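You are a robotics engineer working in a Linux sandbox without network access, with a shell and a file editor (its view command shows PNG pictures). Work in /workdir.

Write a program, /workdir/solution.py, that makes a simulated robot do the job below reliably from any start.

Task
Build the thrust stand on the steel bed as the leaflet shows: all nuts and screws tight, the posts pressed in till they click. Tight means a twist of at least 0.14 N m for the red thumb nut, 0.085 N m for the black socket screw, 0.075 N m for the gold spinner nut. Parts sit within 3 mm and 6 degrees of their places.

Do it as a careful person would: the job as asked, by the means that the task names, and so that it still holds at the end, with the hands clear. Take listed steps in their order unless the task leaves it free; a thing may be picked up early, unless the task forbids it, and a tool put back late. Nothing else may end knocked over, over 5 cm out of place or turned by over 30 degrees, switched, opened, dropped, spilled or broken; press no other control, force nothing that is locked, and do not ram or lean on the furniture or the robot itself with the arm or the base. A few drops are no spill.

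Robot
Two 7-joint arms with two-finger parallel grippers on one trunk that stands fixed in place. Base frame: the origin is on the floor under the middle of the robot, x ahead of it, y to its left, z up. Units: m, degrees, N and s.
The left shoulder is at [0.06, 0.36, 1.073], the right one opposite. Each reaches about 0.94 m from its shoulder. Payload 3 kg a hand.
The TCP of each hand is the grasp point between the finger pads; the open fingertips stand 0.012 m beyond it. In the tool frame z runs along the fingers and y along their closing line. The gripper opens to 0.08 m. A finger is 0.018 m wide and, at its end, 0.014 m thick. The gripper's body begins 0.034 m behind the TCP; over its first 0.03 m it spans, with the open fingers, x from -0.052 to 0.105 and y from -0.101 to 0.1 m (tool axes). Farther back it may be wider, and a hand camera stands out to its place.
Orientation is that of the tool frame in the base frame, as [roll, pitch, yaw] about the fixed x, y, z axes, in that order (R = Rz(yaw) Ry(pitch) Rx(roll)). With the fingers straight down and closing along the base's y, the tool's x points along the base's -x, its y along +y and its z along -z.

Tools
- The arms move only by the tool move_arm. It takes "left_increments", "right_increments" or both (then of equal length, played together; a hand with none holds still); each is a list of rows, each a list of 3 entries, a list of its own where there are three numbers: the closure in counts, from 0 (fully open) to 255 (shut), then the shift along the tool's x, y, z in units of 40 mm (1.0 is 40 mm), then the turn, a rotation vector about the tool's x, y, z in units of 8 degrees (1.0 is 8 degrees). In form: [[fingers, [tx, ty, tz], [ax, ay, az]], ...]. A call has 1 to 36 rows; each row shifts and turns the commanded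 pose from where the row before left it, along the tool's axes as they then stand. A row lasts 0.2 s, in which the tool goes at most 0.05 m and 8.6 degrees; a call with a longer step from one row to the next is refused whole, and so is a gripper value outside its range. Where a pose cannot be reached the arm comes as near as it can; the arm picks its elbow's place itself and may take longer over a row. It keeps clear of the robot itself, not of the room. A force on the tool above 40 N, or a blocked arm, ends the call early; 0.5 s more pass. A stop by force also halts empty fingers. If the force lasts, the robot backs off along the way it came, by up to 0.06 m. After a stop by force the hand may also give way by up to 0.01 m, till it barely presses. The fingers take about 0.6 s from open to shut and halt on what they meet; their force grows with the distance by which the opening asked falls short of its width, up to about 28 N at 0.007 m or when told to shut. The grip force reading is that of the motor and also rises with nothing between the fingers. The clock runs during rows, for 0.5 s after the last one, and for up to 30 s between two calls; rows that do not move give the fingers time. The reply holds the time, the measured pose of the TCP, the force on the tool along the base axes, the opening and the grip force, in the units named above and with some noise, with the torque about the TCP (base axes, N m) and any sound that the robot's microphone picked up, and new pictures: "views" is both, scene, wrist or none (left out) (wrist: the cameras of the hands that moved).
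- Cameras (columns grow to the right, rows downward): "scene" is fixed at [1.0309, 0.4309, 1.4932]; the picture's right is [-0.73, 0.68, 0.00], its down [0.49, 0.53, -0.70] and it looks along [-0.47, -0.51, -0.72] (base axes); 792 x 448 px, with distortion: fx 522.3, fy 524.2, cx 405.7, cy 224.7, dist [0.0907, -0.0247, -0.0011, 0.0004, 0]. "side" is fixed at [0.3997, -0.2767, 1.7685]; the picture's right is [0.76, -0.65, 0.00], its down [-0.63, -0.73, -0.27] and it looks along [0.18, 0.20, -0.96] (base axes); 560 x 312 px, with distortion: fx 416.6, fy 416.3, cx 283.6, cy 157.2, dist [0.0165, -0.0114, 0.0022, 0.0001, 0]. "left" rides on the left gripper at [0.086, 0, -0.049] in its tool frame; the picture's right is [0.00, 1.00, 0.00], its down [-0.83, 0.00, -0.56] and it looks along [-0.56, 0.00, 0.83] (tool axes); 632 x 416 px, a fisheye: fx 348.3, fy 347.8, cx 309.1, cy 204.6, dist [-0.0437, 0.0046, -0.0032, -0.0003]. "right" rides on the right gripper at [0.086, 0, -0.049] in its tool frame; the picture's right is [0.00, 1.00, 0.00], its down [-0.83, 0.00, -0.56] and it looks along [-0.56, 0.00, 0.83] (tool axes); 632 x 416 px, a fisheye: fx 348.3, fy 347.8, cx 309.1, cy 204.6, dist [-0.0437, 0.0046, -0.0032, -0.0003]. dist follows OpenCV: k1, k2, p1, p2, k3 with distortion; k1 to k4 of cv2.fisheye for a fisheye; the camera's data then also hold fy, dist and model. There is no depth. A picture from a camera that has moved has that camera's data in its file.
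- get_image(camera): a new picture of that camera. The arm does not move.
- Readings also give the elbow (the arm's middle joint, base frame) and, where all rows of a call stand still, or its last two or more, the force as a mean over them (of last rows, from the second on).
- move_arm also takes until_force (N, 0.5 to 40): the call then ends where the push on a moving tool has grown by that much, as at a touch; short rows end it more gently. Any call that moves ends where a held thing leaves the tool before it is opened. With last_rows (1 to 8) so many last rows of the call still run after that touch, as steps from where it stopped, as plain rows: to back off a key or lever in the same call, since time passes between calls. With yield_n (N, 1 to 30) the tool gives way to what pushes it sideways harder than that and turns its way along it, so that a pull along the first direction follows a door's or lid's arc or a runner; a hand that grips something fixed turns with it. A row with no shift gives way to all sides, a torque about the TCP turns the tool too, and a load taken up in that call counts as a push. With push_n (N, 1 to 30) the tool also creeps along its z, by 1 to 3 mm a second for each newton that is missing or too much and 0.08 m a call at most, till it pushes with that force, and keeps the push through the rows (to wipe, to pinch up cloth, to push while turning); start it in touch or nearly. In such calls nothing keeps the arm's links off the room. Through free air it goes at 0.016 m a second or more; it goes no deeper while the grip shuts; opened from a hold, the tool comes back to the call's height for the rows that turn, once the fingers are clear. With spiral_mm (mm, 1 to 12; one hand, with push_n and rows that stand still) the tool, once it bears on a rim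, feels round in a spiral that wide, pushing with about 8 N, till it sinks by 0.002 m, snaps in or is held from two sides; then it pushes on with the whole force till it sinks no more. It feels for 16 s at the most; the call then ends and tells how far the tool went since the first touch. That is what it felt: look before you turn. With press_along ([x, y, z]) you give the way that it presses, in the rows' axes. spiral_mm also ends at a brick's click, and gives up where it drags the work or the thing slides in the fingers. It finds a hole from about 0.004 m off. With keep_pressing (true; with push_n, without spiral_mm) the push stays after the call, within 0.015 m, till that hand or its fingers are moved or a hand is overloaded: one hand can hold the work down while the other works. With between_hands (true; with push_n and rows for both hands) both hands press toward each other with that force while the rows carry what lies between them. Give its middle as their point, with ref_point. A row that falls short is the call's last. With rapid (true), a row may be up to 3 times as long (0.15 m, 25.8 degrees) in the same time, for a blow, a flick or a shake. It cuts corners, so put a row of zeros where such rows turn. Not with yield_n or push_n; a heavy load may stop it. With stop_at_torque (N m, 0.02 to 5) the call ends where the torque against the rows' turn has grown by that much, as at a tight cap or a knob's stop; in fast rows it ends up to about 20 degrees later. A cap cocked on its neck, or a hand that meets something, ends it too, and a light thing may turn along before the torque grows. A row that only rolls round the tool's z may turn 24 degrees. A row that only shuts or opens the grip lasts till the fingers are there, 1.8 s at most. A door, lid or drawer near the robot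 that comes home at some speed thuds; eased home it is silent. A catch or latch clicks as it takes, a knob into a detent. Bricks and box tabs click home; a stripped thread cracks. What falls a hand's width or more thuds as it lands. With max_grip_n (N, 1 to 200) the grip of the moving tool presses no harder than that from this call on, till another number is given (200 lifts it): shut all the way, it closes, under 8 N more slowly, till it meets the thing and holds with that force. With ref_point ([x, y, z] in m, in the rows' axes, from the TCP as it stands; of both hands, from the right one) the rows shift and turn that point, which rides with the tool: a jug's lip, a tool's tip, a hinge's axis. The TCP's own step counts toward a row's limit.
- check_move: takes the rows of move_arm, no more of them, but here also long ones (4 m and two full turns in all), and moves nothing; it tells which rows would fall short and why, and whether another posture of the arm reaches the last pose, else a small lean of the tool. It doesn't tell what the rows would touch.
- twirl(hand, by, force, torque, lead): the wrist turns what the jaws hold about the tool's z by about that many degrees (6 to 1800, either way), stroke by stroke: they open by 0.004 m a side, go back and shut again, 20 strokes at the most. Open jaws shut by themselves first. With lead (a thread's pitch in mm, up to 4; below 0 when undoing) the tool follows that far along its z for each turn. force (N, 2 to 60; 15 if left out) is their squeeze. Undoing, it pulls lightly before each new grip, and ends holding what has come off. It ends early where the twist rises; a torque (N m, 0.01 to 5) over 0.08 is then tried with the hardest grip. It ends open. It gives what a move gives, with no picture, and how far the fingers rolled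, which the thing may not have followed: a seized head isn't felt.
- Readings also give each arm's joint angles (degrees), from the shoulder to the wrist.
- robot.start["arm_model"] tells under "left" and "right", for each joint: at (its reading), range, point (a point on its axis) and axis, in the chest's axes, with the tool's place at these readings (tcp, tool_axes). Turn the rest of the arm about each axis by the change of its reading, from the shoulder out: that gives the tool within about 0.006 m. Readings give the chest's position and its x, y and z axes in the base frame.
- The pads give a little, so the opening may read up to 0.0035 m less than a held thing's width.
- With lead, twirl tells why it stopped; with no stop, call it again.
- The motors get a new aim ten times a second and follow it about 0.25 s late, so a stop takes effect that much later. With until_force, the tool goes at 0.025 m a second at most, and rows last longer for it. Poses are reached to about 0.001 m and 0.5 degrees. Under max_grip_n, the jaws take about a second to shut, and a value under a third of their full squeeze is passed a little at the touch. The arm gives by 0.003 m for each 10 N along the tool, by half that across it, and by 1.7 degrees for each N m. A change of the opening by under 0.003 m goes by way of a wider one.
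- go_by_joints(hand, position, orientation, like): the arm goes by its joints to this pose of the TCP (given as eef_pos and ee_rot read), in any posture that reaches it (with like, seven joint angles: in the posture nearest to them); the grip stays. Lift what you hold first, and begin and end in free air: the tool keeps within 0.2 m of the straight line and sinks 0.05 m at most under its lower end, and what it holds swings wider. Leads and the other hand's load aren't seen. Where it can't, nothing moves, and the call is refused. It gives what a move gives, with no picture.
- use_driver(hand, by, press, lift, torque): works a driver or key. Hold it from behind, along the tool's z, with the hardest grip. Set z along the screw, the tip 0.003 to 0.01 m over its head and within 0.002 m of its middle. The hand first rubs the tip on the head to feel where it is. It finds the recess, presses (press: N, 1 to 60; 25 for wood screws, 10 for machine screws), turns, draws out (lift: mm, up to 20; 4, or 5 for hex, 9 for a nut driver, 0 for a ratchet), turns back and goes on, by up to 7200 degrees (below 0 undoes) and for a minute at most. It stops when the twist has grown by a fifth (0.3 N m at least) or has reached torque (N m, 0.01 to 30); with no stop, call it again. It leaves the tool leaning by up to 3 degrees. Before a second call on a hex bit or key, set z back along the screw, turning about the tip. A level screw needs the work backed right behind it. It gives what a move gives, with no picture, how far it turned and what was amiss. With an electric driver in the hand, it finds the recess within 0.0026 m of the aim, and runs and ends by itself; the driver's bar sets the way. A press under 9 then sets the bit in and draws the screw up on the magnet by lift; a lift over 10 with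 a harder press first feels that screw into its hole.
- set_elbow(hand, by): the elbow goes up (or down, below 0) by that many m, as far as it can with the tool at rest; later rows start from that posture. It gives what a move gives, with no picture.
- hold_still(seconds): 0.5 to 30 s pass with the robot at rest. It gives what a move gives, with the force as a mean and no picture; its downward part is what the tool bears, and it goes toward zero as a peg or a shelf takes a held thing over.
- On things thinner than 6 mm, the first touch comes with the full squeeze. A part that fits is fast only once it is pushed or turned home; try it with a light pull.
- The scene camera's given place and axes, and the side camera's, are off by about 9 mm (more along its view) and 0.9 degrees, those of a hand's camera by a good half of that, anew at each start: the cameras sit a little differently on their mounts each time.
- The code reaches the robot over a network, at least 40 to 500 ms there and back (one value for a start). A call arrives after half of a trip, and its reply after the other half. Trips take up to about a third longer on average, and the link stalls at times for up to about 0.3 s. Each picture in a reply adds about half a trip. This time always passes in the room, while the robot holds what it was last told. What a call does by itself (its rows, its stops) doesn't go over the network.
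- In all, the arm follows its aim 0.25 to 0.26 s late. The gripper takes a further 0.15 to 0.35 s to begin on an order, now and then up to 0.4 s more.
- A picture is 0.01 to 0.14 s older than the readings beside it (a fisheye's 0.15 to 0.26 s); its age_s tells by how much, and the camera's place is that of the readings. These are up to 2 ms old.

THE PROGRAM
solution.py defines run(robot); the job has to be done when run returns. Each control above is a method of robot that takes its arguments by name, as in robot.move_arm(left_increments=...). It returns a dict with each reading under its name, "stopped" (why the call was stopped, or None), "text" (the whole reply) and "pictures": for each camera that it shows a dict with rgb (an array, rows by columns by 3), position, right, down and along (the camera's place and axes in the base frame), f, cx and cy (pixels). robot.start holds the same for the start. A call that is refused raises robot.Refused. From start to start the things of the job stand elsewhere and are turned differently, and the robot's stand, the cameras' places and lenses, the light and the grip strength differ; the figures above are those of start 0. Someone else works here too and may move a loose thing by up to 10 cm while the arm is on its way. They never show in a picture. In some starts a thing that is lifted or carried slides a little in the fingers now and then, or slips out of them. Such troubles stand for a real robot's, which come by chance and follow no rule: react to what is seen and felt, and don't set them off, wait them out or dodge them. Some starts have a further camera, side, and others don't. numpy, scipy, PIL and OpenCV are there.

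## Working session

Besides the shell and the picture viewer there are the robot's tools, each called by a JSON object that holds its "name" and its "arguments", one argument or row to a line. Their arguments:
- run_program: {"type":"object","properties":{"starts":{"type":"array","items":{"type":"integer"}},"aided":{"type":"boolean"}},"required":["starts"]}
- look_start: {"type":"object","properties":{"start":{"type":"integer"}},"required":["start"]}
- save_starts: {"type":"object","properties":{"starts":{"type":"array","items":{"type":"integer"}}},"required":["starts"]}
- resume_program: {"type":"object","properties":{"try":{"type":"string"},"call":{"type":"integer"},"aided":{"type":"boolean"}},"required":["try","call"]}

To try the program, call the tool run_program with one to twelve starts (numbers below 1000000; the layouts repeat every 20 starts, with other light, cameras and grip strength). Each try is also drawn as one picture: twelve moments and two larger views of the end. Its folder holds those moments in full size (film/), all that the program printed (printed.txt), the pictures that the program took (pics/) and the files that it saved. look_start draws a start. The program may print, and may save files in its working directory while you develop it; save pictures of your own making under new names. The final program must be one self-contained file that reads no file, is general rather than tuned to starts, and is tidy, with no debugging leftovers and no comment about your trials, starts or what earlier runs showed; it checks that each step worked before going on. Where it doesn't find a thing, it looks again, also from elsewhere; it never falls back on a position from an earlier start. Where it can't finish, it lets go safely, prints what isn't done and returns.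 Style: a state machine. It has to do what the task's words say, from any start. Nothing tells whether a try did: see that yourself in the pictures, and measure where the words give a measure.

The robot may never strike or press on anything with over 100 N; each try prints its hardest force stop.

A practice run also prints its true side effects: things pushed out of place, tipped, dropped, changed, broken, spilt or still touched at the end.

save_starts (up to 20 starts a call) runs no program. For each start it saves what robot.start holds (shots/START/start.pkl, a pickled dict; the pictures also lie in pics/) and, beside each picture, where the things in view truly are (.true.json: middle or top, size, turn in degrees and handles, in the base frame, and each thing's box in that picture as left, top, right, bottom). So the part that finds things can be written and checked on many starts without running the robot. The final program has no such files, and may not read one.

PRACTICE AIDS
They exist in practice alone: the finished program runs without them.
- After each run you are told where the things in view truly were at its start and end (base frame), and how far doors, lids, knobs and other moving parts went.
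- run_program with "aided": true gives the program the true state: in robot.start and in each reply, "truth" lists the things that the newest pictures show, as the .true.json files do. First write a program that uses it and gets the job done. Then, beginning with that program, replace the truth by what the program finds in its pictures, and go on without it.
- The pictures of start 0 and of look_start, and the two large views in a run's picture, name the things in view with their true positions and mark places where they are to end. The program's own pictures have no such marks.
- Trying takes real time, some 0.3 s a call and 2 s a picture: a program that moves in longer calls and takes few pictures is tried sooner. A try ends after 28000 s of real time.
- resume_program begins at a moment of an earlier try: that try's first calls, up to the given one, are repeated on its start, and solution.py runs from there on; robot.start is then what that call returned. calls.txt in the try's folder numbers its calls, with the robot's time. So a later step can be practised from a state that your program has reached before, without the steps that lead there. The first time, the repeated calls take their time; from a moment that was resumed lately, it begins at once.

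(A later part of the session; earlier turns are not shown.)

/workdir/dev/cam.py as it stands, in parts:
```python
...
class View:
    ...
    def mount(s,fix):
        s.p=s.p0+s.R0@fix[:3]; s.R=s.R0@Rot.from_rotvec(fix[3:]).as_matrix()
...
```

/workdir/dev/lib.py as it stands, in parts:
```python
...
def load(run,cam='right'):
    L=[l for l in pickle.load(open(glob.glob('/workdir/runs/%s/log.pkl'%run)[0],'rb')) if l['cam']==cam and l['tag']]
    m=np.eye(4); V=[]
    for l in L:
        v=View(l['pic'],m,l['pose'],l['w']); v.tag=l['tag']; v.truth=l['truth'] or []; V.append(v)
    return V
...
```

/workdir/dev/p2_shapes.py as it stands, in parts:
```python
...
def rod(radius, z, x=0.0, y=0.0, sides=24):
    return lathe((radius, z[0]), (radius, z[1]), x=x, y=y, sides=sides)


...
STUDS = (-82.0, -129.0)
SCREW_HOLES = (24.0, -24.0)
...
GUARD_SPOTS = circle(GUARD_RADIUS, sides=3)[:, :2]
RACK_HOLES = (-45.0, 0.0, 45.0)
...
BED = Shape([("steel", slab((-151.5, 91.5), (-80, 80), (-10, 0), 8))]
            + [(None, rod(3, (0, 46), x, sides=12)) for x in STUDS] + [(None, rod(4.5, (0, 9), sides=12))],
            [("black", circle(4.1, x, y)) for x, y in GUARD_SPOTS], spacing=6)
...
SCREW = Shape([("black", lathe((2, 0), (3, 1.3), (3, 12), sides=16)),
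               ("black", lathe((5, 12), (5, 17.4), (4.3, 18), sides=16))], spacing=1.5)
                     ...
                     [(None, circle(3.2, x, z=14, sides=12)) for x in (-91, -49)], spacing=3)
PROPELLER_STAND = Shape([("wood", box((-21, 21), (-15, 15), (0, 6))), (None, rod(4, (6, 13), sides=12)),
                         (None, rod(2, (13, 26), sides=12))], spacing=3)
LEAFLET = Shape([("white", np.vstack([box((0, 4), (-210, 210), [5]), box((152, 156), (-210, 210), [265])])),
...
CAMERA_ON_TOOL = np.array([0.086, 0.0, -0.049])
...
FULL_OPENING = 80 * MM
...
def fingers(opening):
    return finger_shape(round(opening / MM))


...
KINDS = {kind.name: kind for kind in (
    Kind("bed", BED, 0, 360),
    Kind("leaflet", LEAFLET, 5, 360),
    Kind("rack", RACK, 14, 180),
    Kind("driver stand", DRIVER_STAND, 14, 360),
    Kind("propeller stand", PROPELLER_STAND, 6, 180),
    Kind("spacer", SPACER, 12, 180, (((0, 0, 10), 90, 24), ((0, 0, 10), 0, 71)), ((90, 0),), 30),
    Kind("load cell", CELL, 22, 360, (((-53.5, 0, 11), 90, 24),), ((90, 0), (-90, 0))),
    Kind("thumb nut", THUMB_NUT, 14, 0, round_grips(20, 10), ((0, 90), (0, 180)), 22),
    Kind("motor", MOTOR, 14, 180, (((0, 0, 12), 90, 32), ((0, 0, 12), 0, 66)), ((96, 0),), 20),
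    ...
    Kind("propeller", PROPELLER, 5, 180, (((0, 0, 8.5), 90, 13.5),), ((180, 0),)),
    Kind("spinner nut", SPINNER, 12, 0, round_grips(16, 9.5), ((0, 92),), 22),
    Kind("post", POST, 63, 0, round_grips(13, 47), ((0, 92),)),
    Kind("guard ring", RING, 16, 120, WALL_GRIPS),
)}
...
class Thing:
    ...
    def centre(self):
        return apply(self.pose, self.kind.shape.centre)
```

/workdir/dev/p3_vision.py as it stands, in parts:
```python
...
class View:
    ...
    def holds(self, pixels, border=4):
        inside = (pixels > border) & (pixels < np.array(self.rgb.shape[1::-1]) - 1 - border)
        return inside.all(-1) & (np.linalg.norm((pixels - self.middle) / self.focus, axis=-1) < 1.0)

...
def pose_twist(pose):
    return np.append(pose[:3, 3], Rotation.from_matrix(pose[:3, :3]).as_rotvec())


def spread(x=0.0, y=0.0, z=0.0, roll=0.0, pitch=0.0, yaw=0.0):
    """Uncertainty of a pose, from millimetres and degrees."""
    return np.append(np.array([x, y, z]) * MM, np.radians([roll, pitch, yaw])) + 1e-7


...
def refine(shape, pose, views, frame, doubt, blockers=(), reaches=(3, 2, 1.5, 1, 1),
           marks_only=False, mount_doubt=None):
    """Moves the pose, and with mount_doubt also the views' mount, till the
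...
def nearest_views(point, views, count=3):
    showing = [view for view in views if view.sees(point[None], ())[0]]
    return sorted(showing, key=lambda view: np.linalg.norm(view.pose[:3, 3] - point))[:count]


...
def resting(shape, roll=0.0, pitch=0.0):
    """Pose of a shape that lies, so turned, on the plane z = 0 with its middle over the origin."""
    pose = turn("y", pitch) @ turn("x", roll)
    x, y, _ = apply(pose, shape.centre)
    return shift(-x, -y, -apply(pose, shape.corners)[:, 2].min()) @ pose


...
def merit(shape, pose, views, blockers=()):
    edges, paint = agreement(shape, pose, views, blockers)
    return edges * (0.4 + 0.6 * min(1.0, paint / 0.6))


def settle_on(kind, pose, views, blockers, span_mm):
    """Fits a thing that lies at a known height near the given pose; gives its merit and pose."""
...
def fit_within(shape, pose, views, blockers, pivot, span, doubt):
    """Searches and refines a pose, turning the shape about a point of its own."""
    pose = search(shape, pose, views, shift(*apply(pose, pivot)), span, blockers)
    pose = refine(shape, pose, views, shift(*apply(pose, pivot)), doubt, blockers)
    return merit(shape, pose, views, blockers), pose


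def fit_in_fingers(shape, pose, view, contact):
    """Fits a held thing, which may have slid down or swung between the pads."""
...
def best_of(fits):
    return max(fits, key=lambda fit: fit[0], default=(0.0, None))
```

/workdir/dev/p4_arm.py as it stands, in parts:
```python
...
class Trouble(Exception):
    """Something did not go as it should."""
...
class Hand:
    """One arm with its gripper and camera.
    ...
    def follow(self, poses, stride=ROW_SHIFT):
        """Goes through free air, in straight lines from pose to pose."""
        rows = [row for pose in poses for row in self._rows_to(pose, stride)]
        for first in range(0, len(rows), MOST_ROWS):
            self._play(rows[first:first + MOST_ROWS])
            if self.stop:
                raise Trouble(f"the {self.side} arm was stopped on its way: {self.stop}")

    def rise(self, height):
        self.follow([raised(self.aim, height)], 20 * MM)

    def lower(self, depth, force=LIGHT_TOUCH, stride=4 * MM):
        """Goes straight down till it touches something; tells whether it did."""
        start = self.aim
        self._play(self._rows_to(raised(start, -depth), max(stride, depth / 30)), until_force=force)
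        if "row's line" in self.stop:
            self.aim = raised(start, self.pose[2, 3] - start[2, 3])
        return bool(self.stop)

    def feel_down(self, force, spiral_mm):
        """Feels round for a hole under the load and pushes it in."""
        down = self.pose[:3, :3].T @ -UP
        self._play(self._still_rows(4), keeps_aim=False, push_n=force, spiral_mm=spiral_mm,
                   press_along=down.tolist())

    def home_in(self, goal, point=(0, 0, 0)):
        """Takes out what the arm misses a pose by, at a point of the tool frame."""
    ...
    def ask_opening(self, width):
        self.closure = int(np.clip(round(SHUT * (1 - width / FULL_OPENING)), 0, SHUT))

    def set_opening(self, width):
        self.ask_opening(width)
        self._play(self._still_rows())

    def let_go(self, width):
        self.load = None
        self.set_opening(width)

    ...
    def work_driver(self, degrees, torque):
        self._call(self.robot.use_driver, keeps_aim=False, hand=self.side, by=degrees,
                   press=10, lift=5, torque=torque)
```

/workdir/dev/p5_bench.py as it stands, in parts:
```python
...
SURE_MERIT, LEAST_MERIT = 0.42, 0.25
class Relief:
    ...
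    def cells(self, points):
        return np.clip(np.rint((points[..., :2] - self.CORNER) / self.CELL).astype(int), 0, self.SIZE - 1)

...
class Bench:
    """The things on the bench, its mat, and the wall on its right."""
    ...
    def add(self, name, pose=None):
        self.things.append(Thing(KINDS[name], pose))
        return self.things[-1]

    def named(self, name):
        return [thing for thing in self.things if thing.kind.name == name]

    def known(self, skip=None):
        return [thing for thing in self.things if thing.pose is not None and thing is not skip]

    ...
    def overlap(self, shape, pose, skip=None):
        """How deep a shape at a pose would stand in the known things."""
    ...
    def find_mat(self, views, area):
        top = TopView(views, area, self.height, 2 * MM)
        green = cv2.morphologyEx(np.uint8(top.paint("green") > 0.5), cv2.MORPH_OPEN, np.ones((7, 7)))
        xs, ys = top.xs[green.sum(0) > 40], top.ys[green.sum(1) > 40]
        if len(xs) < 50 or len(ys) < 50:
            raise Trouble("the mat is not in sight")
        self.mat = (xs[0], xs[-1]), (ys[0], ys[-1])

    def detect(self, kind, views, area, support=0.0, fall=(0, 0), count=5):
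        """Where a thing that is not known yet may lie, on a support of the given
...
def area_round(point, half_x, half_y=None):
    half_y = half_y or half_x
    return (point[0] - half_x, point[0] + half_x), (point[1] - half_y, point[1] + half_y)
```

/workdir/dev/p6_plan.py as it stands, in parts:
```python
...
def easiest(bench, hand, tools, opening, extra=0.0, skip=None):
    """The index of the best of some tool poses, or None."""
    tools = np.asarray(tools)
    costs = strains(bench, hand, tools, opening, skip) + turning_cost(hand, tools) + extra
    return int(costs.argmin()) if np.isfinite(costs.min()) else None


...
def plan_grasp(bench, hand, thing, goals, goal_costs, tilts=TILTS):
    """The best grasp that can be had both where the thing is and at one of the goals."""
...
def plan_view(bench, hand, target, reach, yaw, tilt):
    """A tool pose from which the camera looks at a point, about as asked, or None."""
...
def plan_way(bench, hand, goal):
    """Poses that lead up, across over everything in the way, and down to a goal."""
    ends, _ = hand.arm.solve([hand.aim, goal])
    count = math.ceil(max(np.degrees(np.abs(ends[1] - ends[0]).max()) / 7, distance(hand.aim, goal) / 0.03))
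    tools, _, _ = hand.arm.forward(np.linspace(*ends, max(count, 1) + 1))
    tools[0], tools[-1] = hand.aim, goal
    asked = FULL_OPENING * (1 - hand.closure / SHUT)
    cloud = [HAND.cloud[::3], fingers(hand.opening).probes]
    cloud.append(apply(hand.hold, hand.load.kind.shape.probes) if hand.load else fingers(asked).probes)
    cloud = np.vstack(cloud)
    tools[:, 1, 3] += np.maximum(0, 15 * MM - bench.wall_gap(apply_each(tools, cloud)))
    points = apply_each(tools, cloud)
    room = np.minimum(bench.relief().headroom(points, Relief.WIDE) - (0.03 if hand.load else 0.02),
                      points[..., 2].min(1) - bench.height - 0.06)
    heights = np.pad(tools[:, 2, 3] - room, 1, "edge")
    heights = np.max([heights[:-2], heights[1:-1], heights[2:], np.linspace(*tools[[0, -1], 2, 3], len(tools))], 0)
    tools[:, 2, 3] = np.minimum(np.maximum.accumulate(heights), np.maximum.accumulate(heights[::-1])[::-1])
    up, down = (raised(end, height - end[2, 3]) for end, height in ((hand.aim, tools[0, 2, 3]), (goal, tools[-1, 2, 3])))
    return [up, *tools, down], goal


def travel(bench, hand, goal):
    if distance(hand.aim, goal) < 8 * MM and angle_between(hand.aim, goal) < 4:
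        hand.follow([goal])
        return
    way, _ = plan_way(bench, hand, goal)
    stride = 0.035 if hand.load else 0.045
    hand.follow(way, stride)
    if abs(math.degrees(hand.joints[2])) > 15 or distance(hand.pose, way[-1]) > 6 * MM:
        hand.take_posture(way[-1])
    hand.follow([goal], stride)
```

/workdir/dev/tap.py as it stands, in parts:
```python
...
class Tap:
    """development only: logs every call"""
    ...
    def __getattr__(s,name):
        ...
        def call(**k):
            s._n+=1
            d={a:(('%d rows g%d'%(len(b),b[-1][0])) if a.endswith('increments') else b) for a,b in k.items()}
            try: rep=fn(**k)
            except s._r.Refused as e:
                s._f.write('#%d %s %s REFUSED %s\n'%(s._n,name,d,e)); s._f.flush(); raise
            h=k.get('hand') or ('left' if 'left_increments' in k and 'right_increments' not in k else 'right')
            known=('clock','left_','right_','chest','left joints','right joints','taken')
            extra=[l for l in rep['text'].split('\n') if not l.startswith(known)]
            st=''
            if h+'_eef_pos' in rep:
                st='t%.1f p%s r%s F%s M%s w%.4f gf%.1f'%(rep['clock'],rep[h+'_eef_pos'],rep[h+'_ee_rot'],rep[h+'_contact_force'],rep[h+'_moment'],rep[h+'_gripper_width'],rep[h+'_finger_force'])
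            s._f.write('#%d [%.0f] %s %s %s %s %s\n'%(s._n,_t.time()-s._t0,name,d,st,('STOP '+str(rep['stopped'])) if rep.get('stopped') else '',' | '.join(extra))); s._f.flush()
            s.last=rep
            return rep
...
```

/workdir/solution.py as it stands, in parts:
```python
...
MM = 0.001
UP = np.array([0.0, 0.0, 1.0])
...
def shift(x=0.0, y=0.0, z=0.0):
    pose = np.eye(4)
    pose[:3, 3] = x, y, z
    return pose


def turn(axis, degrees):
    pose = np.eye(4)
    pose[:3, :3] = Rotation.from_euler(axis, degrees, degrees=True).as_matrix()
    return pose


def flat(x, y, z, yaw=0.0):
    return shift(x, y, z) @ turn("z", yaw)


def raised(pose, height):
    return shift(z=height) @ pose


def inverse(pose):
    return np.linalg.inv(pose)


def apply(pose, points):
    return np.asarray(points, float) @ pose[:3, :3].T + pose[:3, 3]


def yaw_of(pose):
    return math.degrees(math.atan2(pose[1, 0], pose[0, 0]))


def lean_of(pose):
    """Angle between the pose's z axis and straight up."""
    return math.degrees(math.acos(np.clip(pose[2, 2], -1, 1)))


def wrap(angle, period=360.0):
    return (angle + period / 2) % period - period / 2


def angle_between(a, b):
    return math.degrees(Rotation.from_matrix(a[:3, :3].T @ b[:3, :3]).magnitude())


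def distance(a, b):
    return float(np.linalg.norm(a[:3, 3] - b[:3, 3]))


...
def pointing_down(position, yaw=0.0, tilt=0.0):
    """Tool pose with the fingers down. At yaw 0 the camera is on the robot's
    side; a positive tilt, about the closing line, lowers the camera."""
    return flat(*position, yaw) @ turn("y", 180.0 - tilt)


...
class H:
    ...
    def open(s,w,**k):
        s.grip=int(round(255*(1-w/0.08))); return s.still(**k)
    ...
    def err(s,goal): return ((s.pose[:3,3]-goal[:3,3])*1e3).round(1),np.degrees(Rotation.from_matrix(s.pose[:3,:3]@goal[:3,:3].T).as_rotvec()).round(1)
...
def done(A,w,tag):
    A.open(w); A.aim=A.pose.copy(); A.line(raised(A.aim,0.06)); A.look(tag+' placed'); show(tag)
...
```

```bash
cd /workdir/dev && python3 - <<'E'
def sub(f,a,b,n=1):
    s=open(f).read(); assert a in s,(f,a); open(f,'w').write(s.replace(a,b,n))
sub('p2_shapes.py','''(None, rod(4, (6, 13), sides=12)),
                         (None, rod(2, (13, 26), sides=12))], spacing=3)''','''(None, rod(4, (6, 13), sides=12))],
                        spacing=3)''')
sub('p6_plan.py','''    up, down = (raised(end, height - end[2, 3]) for end, height in ((hand.aim, tools[0, 2, 3]), (goal, tools[-1, 2, 3])))
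    return [up, *tools, down], goal
''','''    return [raised(hand.aim, tools[0, 2, 3] - hand.aim[2, 3]), *tools, raised(goal, tools[-1, 2, 3] - goal[2, 3])]
''')
sub('p6_plan.py','way, _ = plan_way','way = plan_way')
sub('p6_plan.py','"""Poses that lead up, across over everything in the way, and down to a goal."""','"""Poses that lead up and across, over everything in the way, to above a goal."""')
sub('p6_plan.py','''    hand.follow([goal], stride)
''','''    if distance(hand.aim, goal) > 0.1 * MM:
        hand.follow([goal], stride)
''')
E
cat > p7_job.py <<'E'


# --------------------------------------------------------------------------
# The job, as the leaflet shows it
# --------------------------------------------------------------------------

@dataclass(eq=False)
class Step:
    """One part and its place. Lengths are in millimetres."""
    part: str
    base: str
    place: tuple          # in the frame of the base
    entry: float          # height over the place at which the part meets its guide
    loose: float = 0.0    # height at which it rests till it is fastened
    bias: float = 0.0     # degrees by which it is set against the drag of a later nut
    lead: float = 0.0     # pitch of a nut that the fingers turn
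    torque: float = 0.0   # twist that tightens it
    push: float = 0.0     # force that presses it home
    presses: tuple = ()   # points of the part for a fingertip to press on


LEAFLET_STEPS = (
    Step("spacer", "bed", (np.mean(STUDS), 0, 0), 46),
    Step("load cell", "bed", (0, 0, 12), 34),
    *(Step("thumb nut", "bed", (x, 0, 34), 12, loose=6.5, lead=1.0, torque=0.2) for x in STUDS),
    Step("motor", "load cell", (0, 0, 14), 8),
    *(Step("screw", "load cell", (x, 0, 16), 12, loose=5, torque=0.13) for x in sorted(SCREW_HOLES)),
    Step("driver", "driver stand", (0, 0, 4), 36),
    Step("propeller", "load cell", (0, 0, 48), 14, bias=2),
    Step("spinner nut", "load cell", (0, 0, 57), 5, loose=3, lead=0.8, torque=0.12),
    *(Step("post", "bed", (x, y, -8), 8, loose=1.7, push=18, presses=((0, 0, 75.5),)) for x, y in GUARD_SPOTS),
    Step("guard ring", "bed", (0, 0, 55.5), 12, push=9, presses=tuple((x, y, 16) for x, y in GUARD_SPOTS)),
)
SCREW_STEPS = [step for step in LEAFLET_STEPS if step.part == "screw"]
LOOSE_PARTS = ("guard ring", "load cell", "motor", "spacer", "propeller", "thumb nut", "spinner nut", "screw")
PEG_HEIGHT = 13 * MM

FIRST_LOOKS = ((0.5, -0.25), (0.5, 0.0), (0.6, -0.2), (0.5, -0.4))
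PARKING = {"left": pointing_down((0.30, 0.62, 1.15)), "right": pointing_down((0.40, -0.36, 1.12))}
SURVEY_LOOKS = ((-0.1, -0.22, -25), (-0.1, 0.0, -25), (-0.1, 0.24, -25),
                (0.1, 0.24, -10), (0.1, 0.0, -10), (0.1, -0.22, -10))
CALIBRATION_LOOKS = ((0.2, -90, 0), (0.15, -90, -25), (0.2, 0, 15), (0.2, 0, -30),
                     (0.15, 90, -25), (0.2, 90, 0), (0.18, 170, -15))
MOUNT_DOUBT = spread(5, 5, 7, 0.6, 0.6, 0.6)
HOVER = 70 * MM
MOST_SETBACKS = 12


class State(enum.Enum):
    PREPARE = enum.auto()
    SURVEY = enum.auto()
    NEXT_STEP = enum.auto()
    LOCATE = enum.auto()
    GRIP = enum.auto()
    STAGE = enum.auto()
    DRIVE = enum.auto()
    CARRY = enum.auto()
    SET_IN = enum.auto()
    CHECK = enum.auto()
    TWIRL = enum.auto()
    PRESS = enum.auto()
    RECOVER = enum.auto()
    INSPECT = enum.auto()
    GIVE_UP = enum.auto()
    DONE = enum.auto()


class Builder:
    """The state machine. Each state is the method of its name and returns the next state."""

    def __init__(self, robot):
        self.right, self.left = Hand(robot, "right"), Hand(robot, "left")
        self.hand = self.right
        self.bench = Bench()
        self.first_view = None
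        self.surveyed = False
        self.step = self.thing = self.goal = None
        self.seated = {}       # step -> the thing that sits at its place
        self.fastened = set()
        self.done = set()
        self.tight_calls = 0
        self.setbacks = 0

    def run(self):
        state = State.PREPARE
        while state is not State.DONE:
            try:
                state = getattr(self, state.name.lower())()
            except Trouble as trouble:
                print(f"Setback: {trouble}.")
                if isinstance(trouble, Dropped):
                    self.lose(self.hand.load, apply(self.hand.pose @ self.hand.hold, self.hand.load.kind.shape.centre))
                    self.hand.load = None
                self.setbacks += 1
                state = State.RECOVER if self.setbacks <= MOST_SETBACKS else State.GIVE_UP

    # ---- Looking -----------------------------------------------------------

    def look_at(self, target, reach, yaw=0.0, tilt=0.0):
        """A list with one view of the point, or with none if the hand can't get there."""
        tool = plan_view(self.bench, self.right, target, reach, yaw, tilt)
        if tool is None:
            return []
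        self.right.ask_opening(FULL_OPENING)
        travel(self.bench, self.right, tool)
        return [self.right.look()]

    def look_twice_at(self, target, reach):
        yaw = wrap(yaw_of(self.right.aim) - 180)
        return self.look_at(target, reach, yaw, -10) + self.look_at(target, reach, yaw - math.copysign(90, yaw - 30), 0)

    def look_round(self, yaw=0.0):
        middle = self.bench.named("bed")[0].centre
        return [view for x, y, tilt in SURVEY_LOOKS
                for view in self.look_at((middle[0] + x, middle[1] + y, self.bench.height), 0.3, yaw, tilt)]

    def whole_bench(self):
        return area_round(self.bench.named("bed")[0].centre + (0, 0.04, 0), 0.32, 0.48)

    def calibrate(self, views, reaches, marks_only=False):
        """Fits the camera's mount and the bed together; what else is known moves with the bed."""
        bed = self.bench.named("bed")[0]
        pose = refine(BED, bed.pose, views, bed.pose, spread(10, 10, 5, yaw=2), self.bench.blockers(bed),
                      reaches, marks_only, MOUNT_DOUBT)
        correction = pose @ inverse(bed.pose)
        for thing in self.bench.known():
            thing.pose = correction @ thing.pose
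        self.bench.height = pose[2, 3] - 10 * MM

    def measure(self, thing):
        """Takes the place of a part on which others are to sit."""
        views = self.look_twice_at(apply(thing.pose, (0, 0, 0.02)), 0.15)
        shape, blockers = thing.kind.shape, self.bench.blockers(thing)
        level = flat(*thing.pose[:2, 3], self.bench.height + 22 * MM, yaw_of(thing.pose))
        score, pose = settle_on(thing.kind, level, views, blockers, 3) if views else (0, None)
        if score < LEAST_MERIT:
            raise Trouble(f"the {thing.kind.name} can't be seen in its place")
        thing.pose = refine(shape, pose, views, pose, spread(0.5, 0.5, yaw=0.3), blockers, (1.5, 1, 1), True)

    def holders(self, kind):
        """Poses in which a thing of a kind would stand in a holder or sit on its guide."""
        poses = []
        if kind.name == "post":
            poses += [rack.pose @ shift(x * MM, 0, 6 * MM) for rack in self.bench.named("rack") for x in RACK_HOLES]
        if self.step and self.step.part == kind.name:
            poses += [raised(self.place(self.step), height * MM) for height in np.arange(0, self.step.entry + 5, 5)]
        taken = [thing.pose for thing in self.bench.known() if thing.kind is kind]
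        return [pose for pose in poses if all(distance(pose, other) > 8 * MM for other in taken)]

    def fit_in_holder(self, kind, pose, views, skip=None):
        lean = min(8.0, 0.2 / kind.shape.radius)
        yaw = lean * (kind.period > 0)
        return fit_within(kind.shape, pose, views, self.bench.blockers(skip), kind.shape.centre * (1, 1, 0),
                          spread(0, 0, 3, lean / 2, lean / 2, yaw), spread(0.6, 0.6, 2, lean / 2, lean / 2, yaw))

    def candidates(self, kind, views, area):
        """(merit, pose) pairs for all ways in which a thing may lie in an area, best first."""
        fits = [self.fit_in_holder(kind, pose, nearest_views(pose[:3, 3] + kind.shape.centre, views) or views)
                for pose in self.holders(kind) if common_area(area, area_round(pose[:3, 3], 5 * MM))]
        supports = [(0.0, area)]
        for name, height in (("bed", 10 * MM), ("propeller stand", PEG_HEIGHT), ("load cell", 44 * MM)):
            for below in self.bench.named(name):
                if below.pose is not None and (name != "load cell" or below in self.seated.values()):
                    corners = apply(below.pose, below.kind.shape.corners)
                    supports.append((height, common_area(area, zip(corners.min(0), corners.max(0)))))
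        for (height, part), fall in itertools.product(supports, ((0, 0), *kind.falls)):
            if part:
                margin = kind.shape.radius + 15 * MM
                wider = [(low - margin, high + margin) for low, high in part]
                fits += self.bench.detect(kind, views, wider, height, fall, count=3)
        return sorted(fits, key=lambda fit: -fit[0])

    def examine(self, thing, pose):
        """Looks closely at a spot where the thing may be; gives the best merit and pose."""
        kind, shape = thing.kind, thing.kind.shape
        middle = apply(pose, shape.centre)
        thing.pose = pose
        try:
            views = self.look_twice_at(middle, 0.13 + 0.7 * shape.radius)
        finally:
            thing.pose = None
        fits = self.candidates(kind, views, area_round(middle, 15 * MM)) if views else []
        for _, start in fits[:2] + [(0, pose)] * bool(views):
            score, propped = fit_within(shape, start, views, self.bench.blockers(), shape.centre,
                                        spread(3, 3, 6, 8, 8), spread(3, 3, 5, 10, 10, 5))
            fits.append((score - 0.1, propped))
        return best_of(fits)

    def look_at_load(self):
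        """Brings the pose of the held thing up to date; tells how far it has shifted."""
        hand, shape = self.hand, self.hand.load.kind.shape
        view = hand.look()
        score, pose = fit_in_fingers(shape, hand.pose @ hand.hold, view, hand.grasp.contact)
        before = hand.hold
        if score > LEAST_MERIT:
            hand.hold = inverse(hand.pose) @ pose
        return np.linalg.norm(apply(hand.hold, shape.corners) - apply(before, shape.corners), axis=1).max()

    # ---- Places ------------------------------------------------------------

    def place(self, step):
        return self.bench.named(step.base)[0].pose @ shift(*(np.array(step.place) * MM))

    def goals(self):
        """The poses in which the present part may be set in, and their costs."""
        step, period = self.step, self.thing.kind.period
        yaws = np.arange(0, 360, period or 7.5)
        rest = raised(self.place(step), step.loose * MM)
        costs = 10.0 * (np.abs(wrap(yaws)) > 10) * (step.part == "driver")
        return np.array([rest @ turn("z", yaw + step.bias) for yaw in yaws]), costs

    def sits(self, step, pose, height_mm):
        """Whether a pose is at the step's place, or no more than so high over it."""
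        relative, kind = inverse(self.place(step)) @ pose, KINDS[step.part]
        turned = abs(wrap(yaw_of(relative), kind.period)) if kind.period else 0.0
        heights = apply(relative, kind.shape.corners)[:, 2] - kind.shape.corners[:, 2]
        return (np.hypot(*relative[:2, 3]) < 2.5 * MM and turned < 5 and lean_of(relative) < 10
                and -2.5 * MM < heights.mean() < height_mm * MM and heights.max() < (height_mm + 2) * MM)

    def is_in(self, pose):
        """Whether the present part is far enough in to be fastened, or to stay."""
        step = self.step
        return self.sits(step, pose, step.entry + 1.5 if step.lead or step.presses else step.loose + 2)

    def staging_goals(self, hand):
        """Poses on a free spot of the mat in which the present part can be set down, and their costs."""
        thing, bench = self.thing, self.bench
        kind, relief = thing.kind, bench.relief(thing)
        free = cv2.distanceTransform(np.uint8(relief.layers[0] < bench.height + MM), cv2.DIST_L2, 5) * relief.CELL
        (front, back), (right, left) = bench.mat
        inset = kind.shape.radius + 20 * MM
        spots = np.mgrid[front + inset:back - inset:0.01, right + 0.12:left - inset:0.01].reshape(2, -1).T
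        merits = np.minimum(free[tuple(relief.cells(spots).T)], inset + 40 * MM)
        for reaching in {hand, self.right}:
            span = np.linalg.norm(spots - reaching.arm.points[0, :2], axis=1)
            merits -= np.maximum(0, np.abs(span - 0.55) - 0.13) + 0.01 * np.abs(span - 0.55)
        rests = [(0, resting(kind.shape))]
        if thing.pose is not None and lean_of(thing.pose) > 30:
            leans = [lean for lean in (-kind.rights_itself, kind.rights_itself) if lean]
            rests += [(3, resting(kind.shape, *fall)) for lean in leans for fall in ((lean, 0), (0, lean))]
            rests += [(20, resting(kind.shape, *fall)) for fall in kind.falls[:1] if lean_of(thing.pose) > 150 > max(fall)]
        options = list(itertools.product(rests, range(0, 360, 15)))
        spot = spots[merits.argmax()]
        return (np.array([flat(*spot, bench.height, yaw) @ rest for (_, rest), yaw in options]),
                np.array([float(cost) for (cost, _), _ in options]))

    # ---- Handling ----------------------------------------------------------

    def lose(self, thing, last_seen):
        thing.pose, thing.last_seen = None, last_seen
        self.seated = {step: other for step, other in self.seated.items() if other is not thing}

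    def park(self, hand):
        travel(self.bench, hand, PARKING[hand.side])

    def come_down_to(self, tool):
        """Brings the open fingers down round something, from above it."""
        hand = self.hand
        touched = hand.lower(hand.aim[2, 3] - tool[2, 3] - 25 * MM)
        if not touched:
            hand.home_in(raised(tool, 25 * MM))
            touched = hand.lower(hand.pose[2, 3] - tool[2, 3])
        return not touched or hand.pose[2, 3] - tool[2, 3] < 1.5 * MM

    def pick_up(self, grasp):
        """Grips the present part from above and lifts it."""
        hand, thing = self.hand, self.thing
        tool, pose, middle = thing.pose @ inverse(grasp.hold), thing.pose, thing.centre
        self.lose(thing, middle)
        if not self.come_down_to(tool):
            raise Trouble(f"the fingers met something on their way to the {thing.kind.name}")
        hand.set_opening(0)
        if not -4.5 * MM < hand.opening - grasp.width < 3 * MM or hand.opening < 2 * MM:
            hand.set_opening(grasp.opening)
            raise Trouble(f"the fingers did not get the {thing.kind.name}")
        x, _, z = apply(inverse(hand.pose) @ tool, grasp.contact) - grasp.contact
        hand.load, hand.grasp, hand.hold = thing, grasp, shift(x, 0, z) @ inverse(tool) @ pose
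        hand.rise(45 * MM)

    def carry_over(self, goals, costs, height):
        """Takes the load to above the best of the goals, and tells which that is."""
        hand = self.hand
        tools = goals @ inverse(hand.hold)
        index = easiest(self.bench, hand, tools, hand.grasp.opening, costs)
        if index is None:
            index = easiest(self.bench, hand, raised(tools, 4 * MM), hand.opening + 4 * MM, costs)
        if index is not None:
            travel(self.bench, hand, raised(tools[index], height))
            return goals[index]
        return None

    def put_aside(self):
        """Sets the load down on a free spot of the mat."""
        hand, thing = self.hand, self.hand.load
        goal = self.carry_over(*self.staging_goals(hand), 50 * MM)
        hand.lower(56 * MM if goal is not None else hand.pose[2, 3] - self.bench.height, stride=3 * MM)
        self.lose(thing, apply(hand.pose @ hand.hold, thing.kind.shape.centre))
        hand.let_go(hand.grasp.opening)
        hand.rise(HOVER)

    def after_seating(self, pose):
        """Notes that the present part sits at its place, and tells what it needs next."""
        step, thing = self.step, self.thing
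        thing.pose, self.seated[step] = pose, thing
        if step.lead and step not in self.fastened:
            return State.TWIRL
        if step.presses and step not in self.fastened:
            return State.PRESS
        if (step.lead or step.presses) and not self.sits(step, pose, 1.6):
            self.fastened.discard(step)
            raise Trouble(f"the {step.part} is not right down")
        if step.part == "driver":
            del self.seated[step]
            if not self.fastened.issuperset(SCREW_STEPS):
                return State.NEXT_STEP
        self.done.add(step)
        return State.NEXT_STEP

    # ---- The states --------------------------------------------------------

    def prepare(self):
        """Clears the left arm away and finds the bed."""
        self.bench = Bench()
        self.park(self.left)
        for x, y in FIRST_LOOKS:
            self.right.ask_opening(FULL_OPENING)
            travel(self.bench, self.right, pointing_down((x, y, 1.15), 0, -15) @ shift(*-CAMERA_ON_TOOL))
            self.first_view = self.right.look()
            score, pose = best_of(self.bench.detect(KINDS["bed"], [self.first_view], area_round((0.62, -0.2), 0.4, 0.55)))
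            if score > SURE_MERIT:
                self.bench.add("bed", pose)
                self.bench.find_mat([self.first_view], self.whole_bench())
                return State.SURVEY
        raise Trouble("the steel bed is not in sight")

    def survey(self):
        """Finds everything on the bench, and how the hand's camera sits."""
        bench, area = self.bench, self.whole_bench()
        bench.unseen_height = KINDS["driver"].shape.height + 15 * MM
        views = [self.first_view] + self.look_round()
        self.calibrate(views, (12, 10, 8, 6, 4, 3, 2, 1.5, 1))
        bench.find_mat(views, area)
        for name in ("leaflet", "driver stand", "rack"):
            score, pose = best_of(bench.detect(KINDS[name], views, bench.mat, count=8))
            if score < LEAST_MERIT:
                raise Trouble(f"the {name} is not in sight")
            bench.add(name, pose)
        bench.add("driver", bench.named("driver stand")[0].pose @ shift(z=4 * MM))
        for pose in self.holders(KINDS["post"]):
            bench.add("post", pose)
        for name in LOOSE_PARTS:
            fits = bench.detect(KINDS[name], views, area, PEG_HEIGHT * (name == "propeller"), count=6)
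            for _ in (step for step in LEAFLET_STEPS if step.part == name):
                score, pose = best_of([fit for fit in fits if bench.overlap(KINDS[name].shape, fit[1]) < 2 * MM])
                bench.add(name, pose if score > LEAST_MERIT else None)
        for propeller in (thing for thing in bench.named("propeller") if thing.pose is not None):
            score, pose = best_of(bench.detect(KINDS["propeller stand"], views, area_round(propeller.centre, 0.04)))
            bench.add("propeller stand", pose if score > LEAST_MERIT / 2 else None)
        bench.unseen_height = 0.0
        bed = bench.named("bed")[0]
        close = [view for reach, yaw, tilt in CALIBRATION_LOOKS for view in self.look_at(bed.pose[:3, 3], reach, yaw, tilt)]
        self.calibrate(views + close, (8, 6, 4, 3, 2, 1.5, 1))
        self.calibrate(views + close, (2, 1.5, 1, 1), marks_only=True)
        if len(close) < 3 or merit(BED, bed.pose, close, bench.blockers(bed)) < SURE_MERIT:
            raise Trouble("the views of the bed do not agree")
        self.surveyed = True
        return State.NEXT_STEP

    def next_step(self):
        waiting = [step for step in LEAFLET_STEPS if step not in self.done]
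        if not waiting:
            return State.INSPECT
        step = waiting[0]
        if step is not self.step:
            if step.part == "motor":
                self.measure(self.bench.named(step.base)[0])
            self.step, self.setbacks, self.tight_calls = step, 0, 0
        if step in self.seated:
            self.thing = self.seated[step]
            return State.CHECK
        spare = [thing for thing in self.bench.named(step.part) if thing not in self.seated.values()]
        just_lost = [thing for thing in spare if thing.pose is None and thing.last_seen is not None]
        self.thing = (just_lost or sorted(spare, key=lambda thing: 999 if thing.pose is None else lean_of(thing.pose) // 20))[0]
        return State.LOCATE if self.thing.pose is None else State.GRIP

    def locate(self):
        """Searches for the present part: where it was last, then all over the bench."""
        thing = self.thing
        for nearby in (True, False)[thing.last_seen is None:]:
            if nearby:
                views = self.look_twice_at((*thing.last_seen[:2], self.bench.height + 20 * MM), 0.27)
                area = area_round(thing.last_seen, 0.13)
            else:
                views, area = self.look_round(yaw=(0, 45, -45)[self.setbacks % 3]), self.whole_bench()
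            examined = []
            for score, pose in self.candidates(thing.kind, views, area) if views else ():
                middle = apply(pose, thing.kind.shape.centre)
                if score < LEAST_MERIT / 2 or len(examined) == 3:
                    break
                if all(np.linalg.norm(middle - other) > 20 * MM for other in examined):
                    examined.append(middle)
                    score, pose = self.examine(thing, pose)
                    if score > max(LEAST_MERIT, SURE_MERIT - 0.03 * self.setbacks):
                        thing.pose = pose
                        if self.is_in(pose) and (self.step.part != "driver" or self.fastened.issuperset(SCREW_STEPS)):
                            return self.after_seating(pose)
                        return State.NEXT_STEP
        self.setbacks += 2
        raise Trouble(f"the {thing.kind.name} can't be found")

    def grip(self):
        """Looks at the part once more from just above, and picks it up."""
        hand, thing, looked = self.hand, self.thing, False
        for _ in range(4):
            grasp = plan_grasp(self.bench, hand, thing, *self.goals())
            if grasp is None:
                return State.STAGE
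            hover = raised(thing.pose @ inverse(grasp.hold), HOVER)
            looked &= distance(hand.aim, hover) < 8 * MM and angle_between(hand.aim, hover) < 10
            hand.ask_opening(grasp.opening)
            travel(self.bench, hand, hover)
            if looked:
                break
            views, looked = [hand.look()], True
            if thing.kind.shape.height > 50 * MM and lean_of(thing.pose) < 20:
                score, pose = self.fit_in_holder(thing.kind, thing.pose, views, thing)
            else:
                score, pose = settle_on(thing.kind, thing.pose, views, self.bench.blockers(thing), 4)
            if score < (LEAST_MERIT if self.setbacks else SURE_MERIT):
                self.lose(thing, thing.centre)
                raise Trouble(f"the {thing.kind.name} is no longer where it was")
            thing.pose = pose
        else:
            raise Trouble(f"no steady view of the {thing.kind.name} was had")
        self.pick_up(grasp)
        self.look_at_load()
        return State.DRIVE if self.step.part == "driver" else State.CARRY

    def stage(self):
        """Moves a part that can't go straight to its place to a free spot, upright if it can."""
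        self.setbacks += 1
        for hand in (self.right, self.left):
            grasp = plan_grasp(self.bench, hand, self.thing, *self.staging_goals(hand))
            if grasp is not None:
                break
        else:
            self.lose(self.thing, self.thing.centre)
            raise Trouble(f"no hand can get at the {self.step.part}")
        if hand is self.left:
            self.park(self.right)
        self.hand = hand
        hand.ask_opening(grasp.opening)
        travel(self.bench, hand, raised(self.thing.pose @ inverse(grasp.hold), HOVER))
        self.pick_up(grasp)
        self.put_aside()
        return State.RECOVER if self.setbacks <= MOST_SETBACKS else State.GIVE_UP

    def drive(self):
        """Tightens the next loose screw with the driver that the hand holds."""
        hand = self.hand
        step = next((step for step in SCREW_STEPS if step not in self.fastened), None)
        if step is None or step not in self.seated:
            return State.CARRY
        screw = self.seated[step]
        tip_goal = (*self.place(step)[:2, 3], screw.pose[2, 3] + SCREW.height + 6 * MM)
        uprights = np.array([pointing_down(tip_goal, yaw) for yaw in range(0, 360, 15)])
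        index = easiest(self.bench, hand, uprights @ shift(*-hand.hold[:3, 3]), hand.opening)
        if index is None:
            raise Trouble("the driver can't be brought over the screw")
        upright = uprights[index]
        travel(self.bench, hand, raised(upright @ shift(*-hand.hold[:3, 3]), 30 * MM))
        self.look_at_load()
        tip = hand.hold[:3, 3]
        if 180 - lean_of(hand.hold) > 2.5:
            self.setbacks += 1
            return State.CARRY
        if hand.lower(hand.pose[2, 3] - (upright @ shift(*-tip))[2, 3]):
            raise Trouble("the driver's tip met something over the screw")
        hand.home_in(upright @ shift(*-tip), tip)
        for _ in range(10):
            hand.work_driver(3600, step.torque)
            if hand.stop:
                break
            hand.follow([pointing_down(apply(hand.pose, tip), yaw_of(hand.pose) - 180) @ shift(*-tip)])
        stop = hand.stop
        hand.rise(40 * MM)
        score, pose = self.fit_in_holder(screw.kind, raised(self.place(step), 2.5 * MM), [hand.look()], screw)
        if score < LEAST_MERIT / 2:
            self.lose(screw, screw.centre)
            self.done.discard(step)
            raise Trouble("the screw is no longer in its hole")
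        screw.pose = pose
        if "twist" not in stop or not self.sits(step, pose, 1.6):
            raise Trouble(f"the screw is not tight yet ({stop or 'it turns on'})")
        self.fastened.add(step)
        return State.DRIVE

    def carry(self):
        """Takes the part to above its place and sees how it sits in the fingers."""
        for _ in range(3):
            self.goal = self.carry_over(*self.goals(), (self.step.entry - self.step.loose + 35) * MM)
            if self.goal is None:
                break
            if self.look_at_load() < 4 * MM:
                return State.SET_IN
        self.put_aside()
        raise Trouble(f"the {self.step.part} has to be gripped anew")

    def set_in(self):
        """Lowers the part on to its guide, feels it in and lets go."""
        hand, step = self.hand, self.step
        tool = self.goal @ inverse(hand.hold)
        start = raised(tool, (step.entry - step.loose + 3) * MM)
        foot = apply(hand.hold, hand.load.kind.shape.centre * (1, 1, 0))

        def height():
            return (apply(hand.pose @ hand.hold, hand.load.kind.shape.centre) - apply(self.goal, hand.load.kind.shape.centre))[2]

        hand.follow([raised(tool, hand.aim[2, 3] - tool[2, 3])])
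        if hand.lower(hand.aim[2, 3] - start[2, 3]):
            raise Trouble(f"the {step.part} touched something too early")
        hand.home_in(start, foot)
        hand.sounds = ""
        hand.lower(height() + 2 * MM, stride=2 * MM)
        if step.push or height() > 1.5 * MM:
            hand.feel_down(step.push or 7, min(6, 3 + self.setbacks))
        if height() > 2.5 * MM:
            self.look_at_load()
            if height() > max(2.5, 0.4 * (step.entry - step.loose)) * MM:
                if self.setbacks % 4 == 3 and step.part != "driver":
                    hand.rise(step.entry * MM + 10 * MM)
                    self.put_aside()
                raise Trouble(f"the {step.part} did not go in")
        self.thing.pose, self.seated[step] = self.goal, self.thing
        hand.let_go(hand.grasp.opening)
        if step.part == "post" and "snap" in hand.sounds:
            self.fastened.add(step)
        hand.rise(60 * MM)
        return State.CHECK

    def check(self):
        """Sees that the part sits at its place."""
        step, thing = self.step, self.thing
        if np.hypot(*(self.hand.pose[:2, 3] - thing.centre[:2])) < thing.kind.shape.radius:
            views = [self.hand.look()]
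        else:
            views = self.look_at(thing.centre, 0.13 + thing.kind.shape.radius)
        place = self.place(step)
        place = place @ turn("z", yaw_of(inverse(place) @ thing.pose))
        heights = np.arange(0, step.entry + 1, 5) if step.lead else [step.loose / 2]
        score, pose = best_of([self.fit_in_holder(thing.kind, raised(place, height * MM), views, thing)
                               for height in heights if views])
        if score < SURE_MERIT - 0.1 or not self.is_in(pose):
            self.lose(thing, thing.centre)
            raise Trouble(f"the {step.part} is not seen at its place")
        return self.after_seating(pose)

    def twirl(self):
        """Turns the nut on with the fingers; it is tight when the twist has stopped two calls running."""
        hand, step, nut = self.hand, self.step, self.thing
        place = self.place(step)
        spot = (*place[:2, 3], max(nut.pose[2, 3], place[2, 3]) + 15.5 * MM)
        opening = (nut.kind.grips[0][2] + 12) * MM
        tools = [pointing_down(spot, yaw) for yaw in range(0, 360, 15)]
        index = easiest(self.bench, hand, tools, opening, skip=nut)
        if index is None:
            raise Trouble(f"the fingers can't get round the {step.part}")
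        hand.ask_opening(opening)
        travel(self.bench, hand, raised(tools[index], 50 * MM))
        if not self.come_down_to(tools[index]):
            raise Trouble(f"the fingers met something on their way to the {step.part}")
        if self.tight_calls and not self.sits(step, nut.pose, 2):
            hand.twirl(-300, step.lead, 2 * step.torque)
            self.setbacks += 2
        hand.twirl(1800, step.lead, step.torque)
        self.tight_calls = self.tight_calls + 1 if "torque" in hand.stop else 0
        if self.tight_calls >= 2:
            self.fastened.add(step)
        self.setbacks += 0.5
        hand.set_opening(opening)
        hand.rise(50 * MM)
        return State.CHECK if self.setbacks <= MOST_SETBACKS else State.GIVE_UP

    def press(self):
        """Presses the part home with the shut fingers."""
        hand, step, thing = self.hand, self.step, self.thing
        hand.ask_opening(0)
        for point in apply(thing.pose, np.array(step.presses) * MM):
            tools = [pointing_down(point + 18 * MM * UP, yaw) for yaw in range(0, 360, 30)]
            index = easiest(self.bench, hand, tools, 0)
            if index is None:
                raise Trouble(f"the fingers can't get at the {step.part}")
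            travel(self.bench, hand, raised(tools[index], 20 * MM))
            self.come_down_to(tools[index])
            hand.lower((12 + step.entry) * MM, step.push, stride=MM)
            hand.rise(30 * MM)
        self.fastened.add(step)
        self.look_at(thing.centre, 0.13 + thing.kind.shape.radius, wrap(yaw_of(hand.aim) - 180))
        return State.CHECK

    def recover(self):
        """Gets the hands clear and takes the job up again."""
        hand = self.hand
        if hand.pose[2, 3] < self.bench.height + 0.2:
            hand.rise(50 * MM)
        if hand is self.left:
            if hand.load:
                self.put_aside()
            self.park(hand)
            self.hand = self.right
        if not self.surveyed:
            return State.PREPARE
        if self.hand.load:
            return State.DRIVE if self.step.part == "driver" else State.CARRY
        return State.NEXT_STEP

    def inspect(self):
        """Takes a last look at the finished stand and clears the hand away."""
        views = self.look_twice_at(self.place(LEAFLET_STEPS[-1])[:3, 3], 0.22)
        for step, thing in self.seated.items():
            if step.part in ("propeller", "guard ring") and views:
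                _, pose = self.fit_in_holder(thing.kind, thing.pose, views, thing)
                if not self.sits(step, pose, 2):
                    print(f"The {step.part} is not quite at its place.")
        self.park(self.right)
        print("The thrust stand is built.")
        return State.DONE

    def give_up(self):
        """Lets go safely and tells what is not done."""
        for action in (self.put_aside,) * bool(self.hand.load) + (lambda: self.park(self.hand),):
            try:
                action()
            except Trouble as trouble:
                print(f"Setback: {trouble}.")
        undone = [step.part for step in LEAFLET_STEPS
                  if step not in self.done or (step in SCREW_STEPS and step not in self.fastened)]
        print("Not done: " + ", ".join(undone) + ".")
        return State.DONE


def run(robot):
    Builder(robot).run()
E
cat >> p5_bench.py <<'E'


def common_area(first, second):
    """What two areas share, or None."""
    shared = [(max(a[0], b[0]), min(a[1], b[1])) for a, b in zip(first, second)]
    return shared if all(low < high for low, high in shared) else None
E
cat > build.sh <<'E'
#!/bin/bash
# build.sh            -> plain program;  build.sh dev [extra.py] -> with logging tail
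cd /workdir/dev
cat p[0-9]*.py > ../solution.py
if [ "$1" = dev ]; then cat tap.py tail.py $2 >> ../solution.py; fi
python3 -m py_compile ../solution.py && wc -l ../solution.py
E
chmod +x build.sh
cat > tail.py <<'E'

# ---- development logging
import sys as _sys, traceback as _tb
PICS=[]; CUR={'b':None,'state':'','truth':[]}
_NM={'spacer':'block','load cell':'cell','thumb nut':'thumb','spinner nut':'spinner'}
_OR={'block':(0,0,6),'cell':(-53.5,0,13.25),'thumb':(0,0,7),'motor':(0,0,24),'screw':(0,0,9),'driver':(0,0,71.5),'propeller':(0,0,4.5),'spinner':(0,0,11),'post':(0,0,38),'guard ring':(6.75,0,8),'bed':(-30,0,18)}
def say(*a):
    CUR['f'].write(' '.join(str(x) for x in a)+'\n'); CUR['f'].flush()
def _ps(P): return 'None' if P is None else '(%.1f,%.1f,%.1f y%.1f l%.1f)'%(*(P[:3,3]*1e3),yaw_of(P),lean_of(P))
def _err(shape,P):
    k=[k for k in KINDS.values() if k.shape is shape]
    if not k or P is None: return ''
    n=_NM.get(k[0].name,k[0].name)
    if n not in _OR: return k[0].name
    c=apply(P,np.array(_OR[n] if n!='guard ring' else (0,0,8))*MM)
    T=[t for t in CUR['truth'] if n in t['name']]
    if not T: return n
    def cen(t): return np.array(t['centre'])-(apply(turn('z',t['yaw']),(6.75*MM,0,0)) if n=='guard ring' else 0)
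    t=min(T,key=lambda t:np.linalg.norm(cen(t)-c))
    return '%s err(%.1f,%.1f,%.1f) yaw%.1f truelean%d'%(n,*((c-cen(t))*1e3),wrap(yaw_of(P)-t['yaw'],k[0].period) if k[0].period else 0,t['tilt'])
def _wrap_look():
    old=Hand.look
    def look(s):
        v=old(s); rep=s.robot.last; CUR['truth']=rep.get('truth') or []
        pic=dict(rep['pictures'][s.side]); pic['rgb']=cv2.imencode('.png',np.asarray(pic['rgb']))[1]
        b=CUR['b']
        _pk.dump(dict(n=s.robot._n,tag='%s %s'%(CUR['state'],b.step.part if b.step else ''),pic=pic,pose=s.pose.copy(),w=s.opening,truth=CUR['truth'],mount=s.mount.copy(),
            things=[(t.kind.name,t.pose) for t in b.bench.things],load=(s.load.kind.name,s.hold,s.grasp.contact) if s.load else None,height=b.bench.height),CUR['p']); CUR['p'].flush()
        return v
    Hand.look=look
    g=globals()
    oldf=g['fit_in_fingers']
    def fif(shape,pose,view,contact):
        sc,P=oldf(shape,pose,view,contact); d=pose_twist(inverse(pose)@P)
        say('    #%d in hand %.2f moved(%.1f,%.1f,%.1f) turned %.1f'%(CUR['r']._n,sc,*((apply(P,shape.centre)-apply(pose,shape.centre))*1e3),angle_between(P,pose)),_err(shape,P)); return sc,P
    g['fit_in_fingers']=fif
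    olds=g['settle_on']
    def so(kind,pose,views,bl,span):
        sc,P=olds(kind,pose,views,bl,span)
        if _sys._getframe(1).f_code.co_name!='detect': say('    #%d settle %.2f'%(CUR['r']._n,sc),_ps(P),_err(kind.shape,P))
        return sc,P
    g['settle_on']=so
    oldp=g['plan_grasp']
    def pg(bench,hand,thing,*a,**k):
        t=_t.process_time(); G=oldp(bench,hand,thing,*a,**k)
        say('    grasp',None if G is None else '%s tool%s contact%s open%.0f'%(hand.side,_ps(thing.pose@inverse(G.hold)@turn('y',180)),(G.contact*1e3).round(1),G.opening*1e3),'cpu%.1f'%(_t.process_time()-t)); return G
    g['plan_grasp']=pg
    oldh=Builder.fit_in_holder
    def fh(s,kind,pose,views,skip=None):
        sc,P=oldh(s,kind,pose,views,skip)
        if skip is not None: say('    #%d holder %.2f'%(CUR['r']._n,sc),_ps(P),'rel',_ps(inverse(s.place(s.step))@P) if CUR['state']!='grip' else '',_err(kind.shape,P))
        return sc,P
    Builder.fit_in_holder=fh
    oldc=Builder.candidates
    def cand(s,kind,views,area):
        F=oldc(s,kind,views,area); say('    #%d candidates'%CUR['r']._n,*['%.2f%s'%(sc,_ps(P)) for sc,P in F[:3]]); return F
    Builder.candidates=cand
    olde=Builder.examine
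    def ex(s,thing,pose):
        sc,P=olde(s,thing,pose); say('    #%d examine %.2f'%(CUR['r']._n,sc),_ps(P),_err(thing.kind.shape,P)); return sc,P
    Builder.examine=ex
    for st in State:
        if st is State.DONE: continue
        def mk(name,fn):
            def w(s):
                CUR['state']=name; r=CUR['r']
                say('#%d t%.0f cpu%.0f %s %s sb%.1f'%(r._n,r.last['clock'],_t.process_time()-CUR['t0'],name.upper(),s.step.part if s.step else '',s.setbacks))
                try: out=fn(s)
                except Trouble as e: say('  !! #%d'%r._n,type(e).__name__,e); raise
                if name=='survey':
                    say('    mount',(pose_twist(s.right.mount)*[1e3,1e3,1e3,57.3,57.3,57.3]).round(2),'mat',np.round(s.bench.mat,3).tolist())
                    for t in s.bench.things: say('     ',t.kind.name,_ps(t.pose))
                if CUR.get('hook'): out=CUR['hook'](s,name,out) or out
                return out
            return w
        setattr(Builder,st.name.lower(),mk(st.name.lower(),getattr(Builder,st.name.lower())))
_wrap_look()
def run(robot):
    CUR['f']=open('out.txt','w'); CUR['p']=open('pics.pk','wb'); CUR['t0']=_t.process_time()
    CUR['r']=r=Tap(robot); r.last=robot.start
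    CUR['b']=b=Builder(r)
    try: b.run()
    except Exception: say(_tb.format_exc()); print('CRASH',_tb.format_exc()[-400:])
    say('END t%.0f cpu%.0f'%(r.last['clock'],_t.process_time()-CUR['t0']))
E
sed -i "s/st='t%.1f p%s r%s F%s M%s w%.4f gf%.1f'%(rep\['clock'\]/st='q%s '%[round(x) for x in rep[h+'_joint angles']]+'t%.1f p%s r%s F%s M%s w%.4f gf%.1f'%(rep['clock']/" tap.py && ./build.sh dev
cat > hook_early.py <<'E'
def _hook(b,name,out):
    if name=='check' and b.step.part=='load cell' or CUR['r'].last['clock']>420: return State.DONE
CUR['hook']=_hook
E
./build.sh dev hook_early.py
```

```text
1957 ../solution.py
1960 ../solution.py
```

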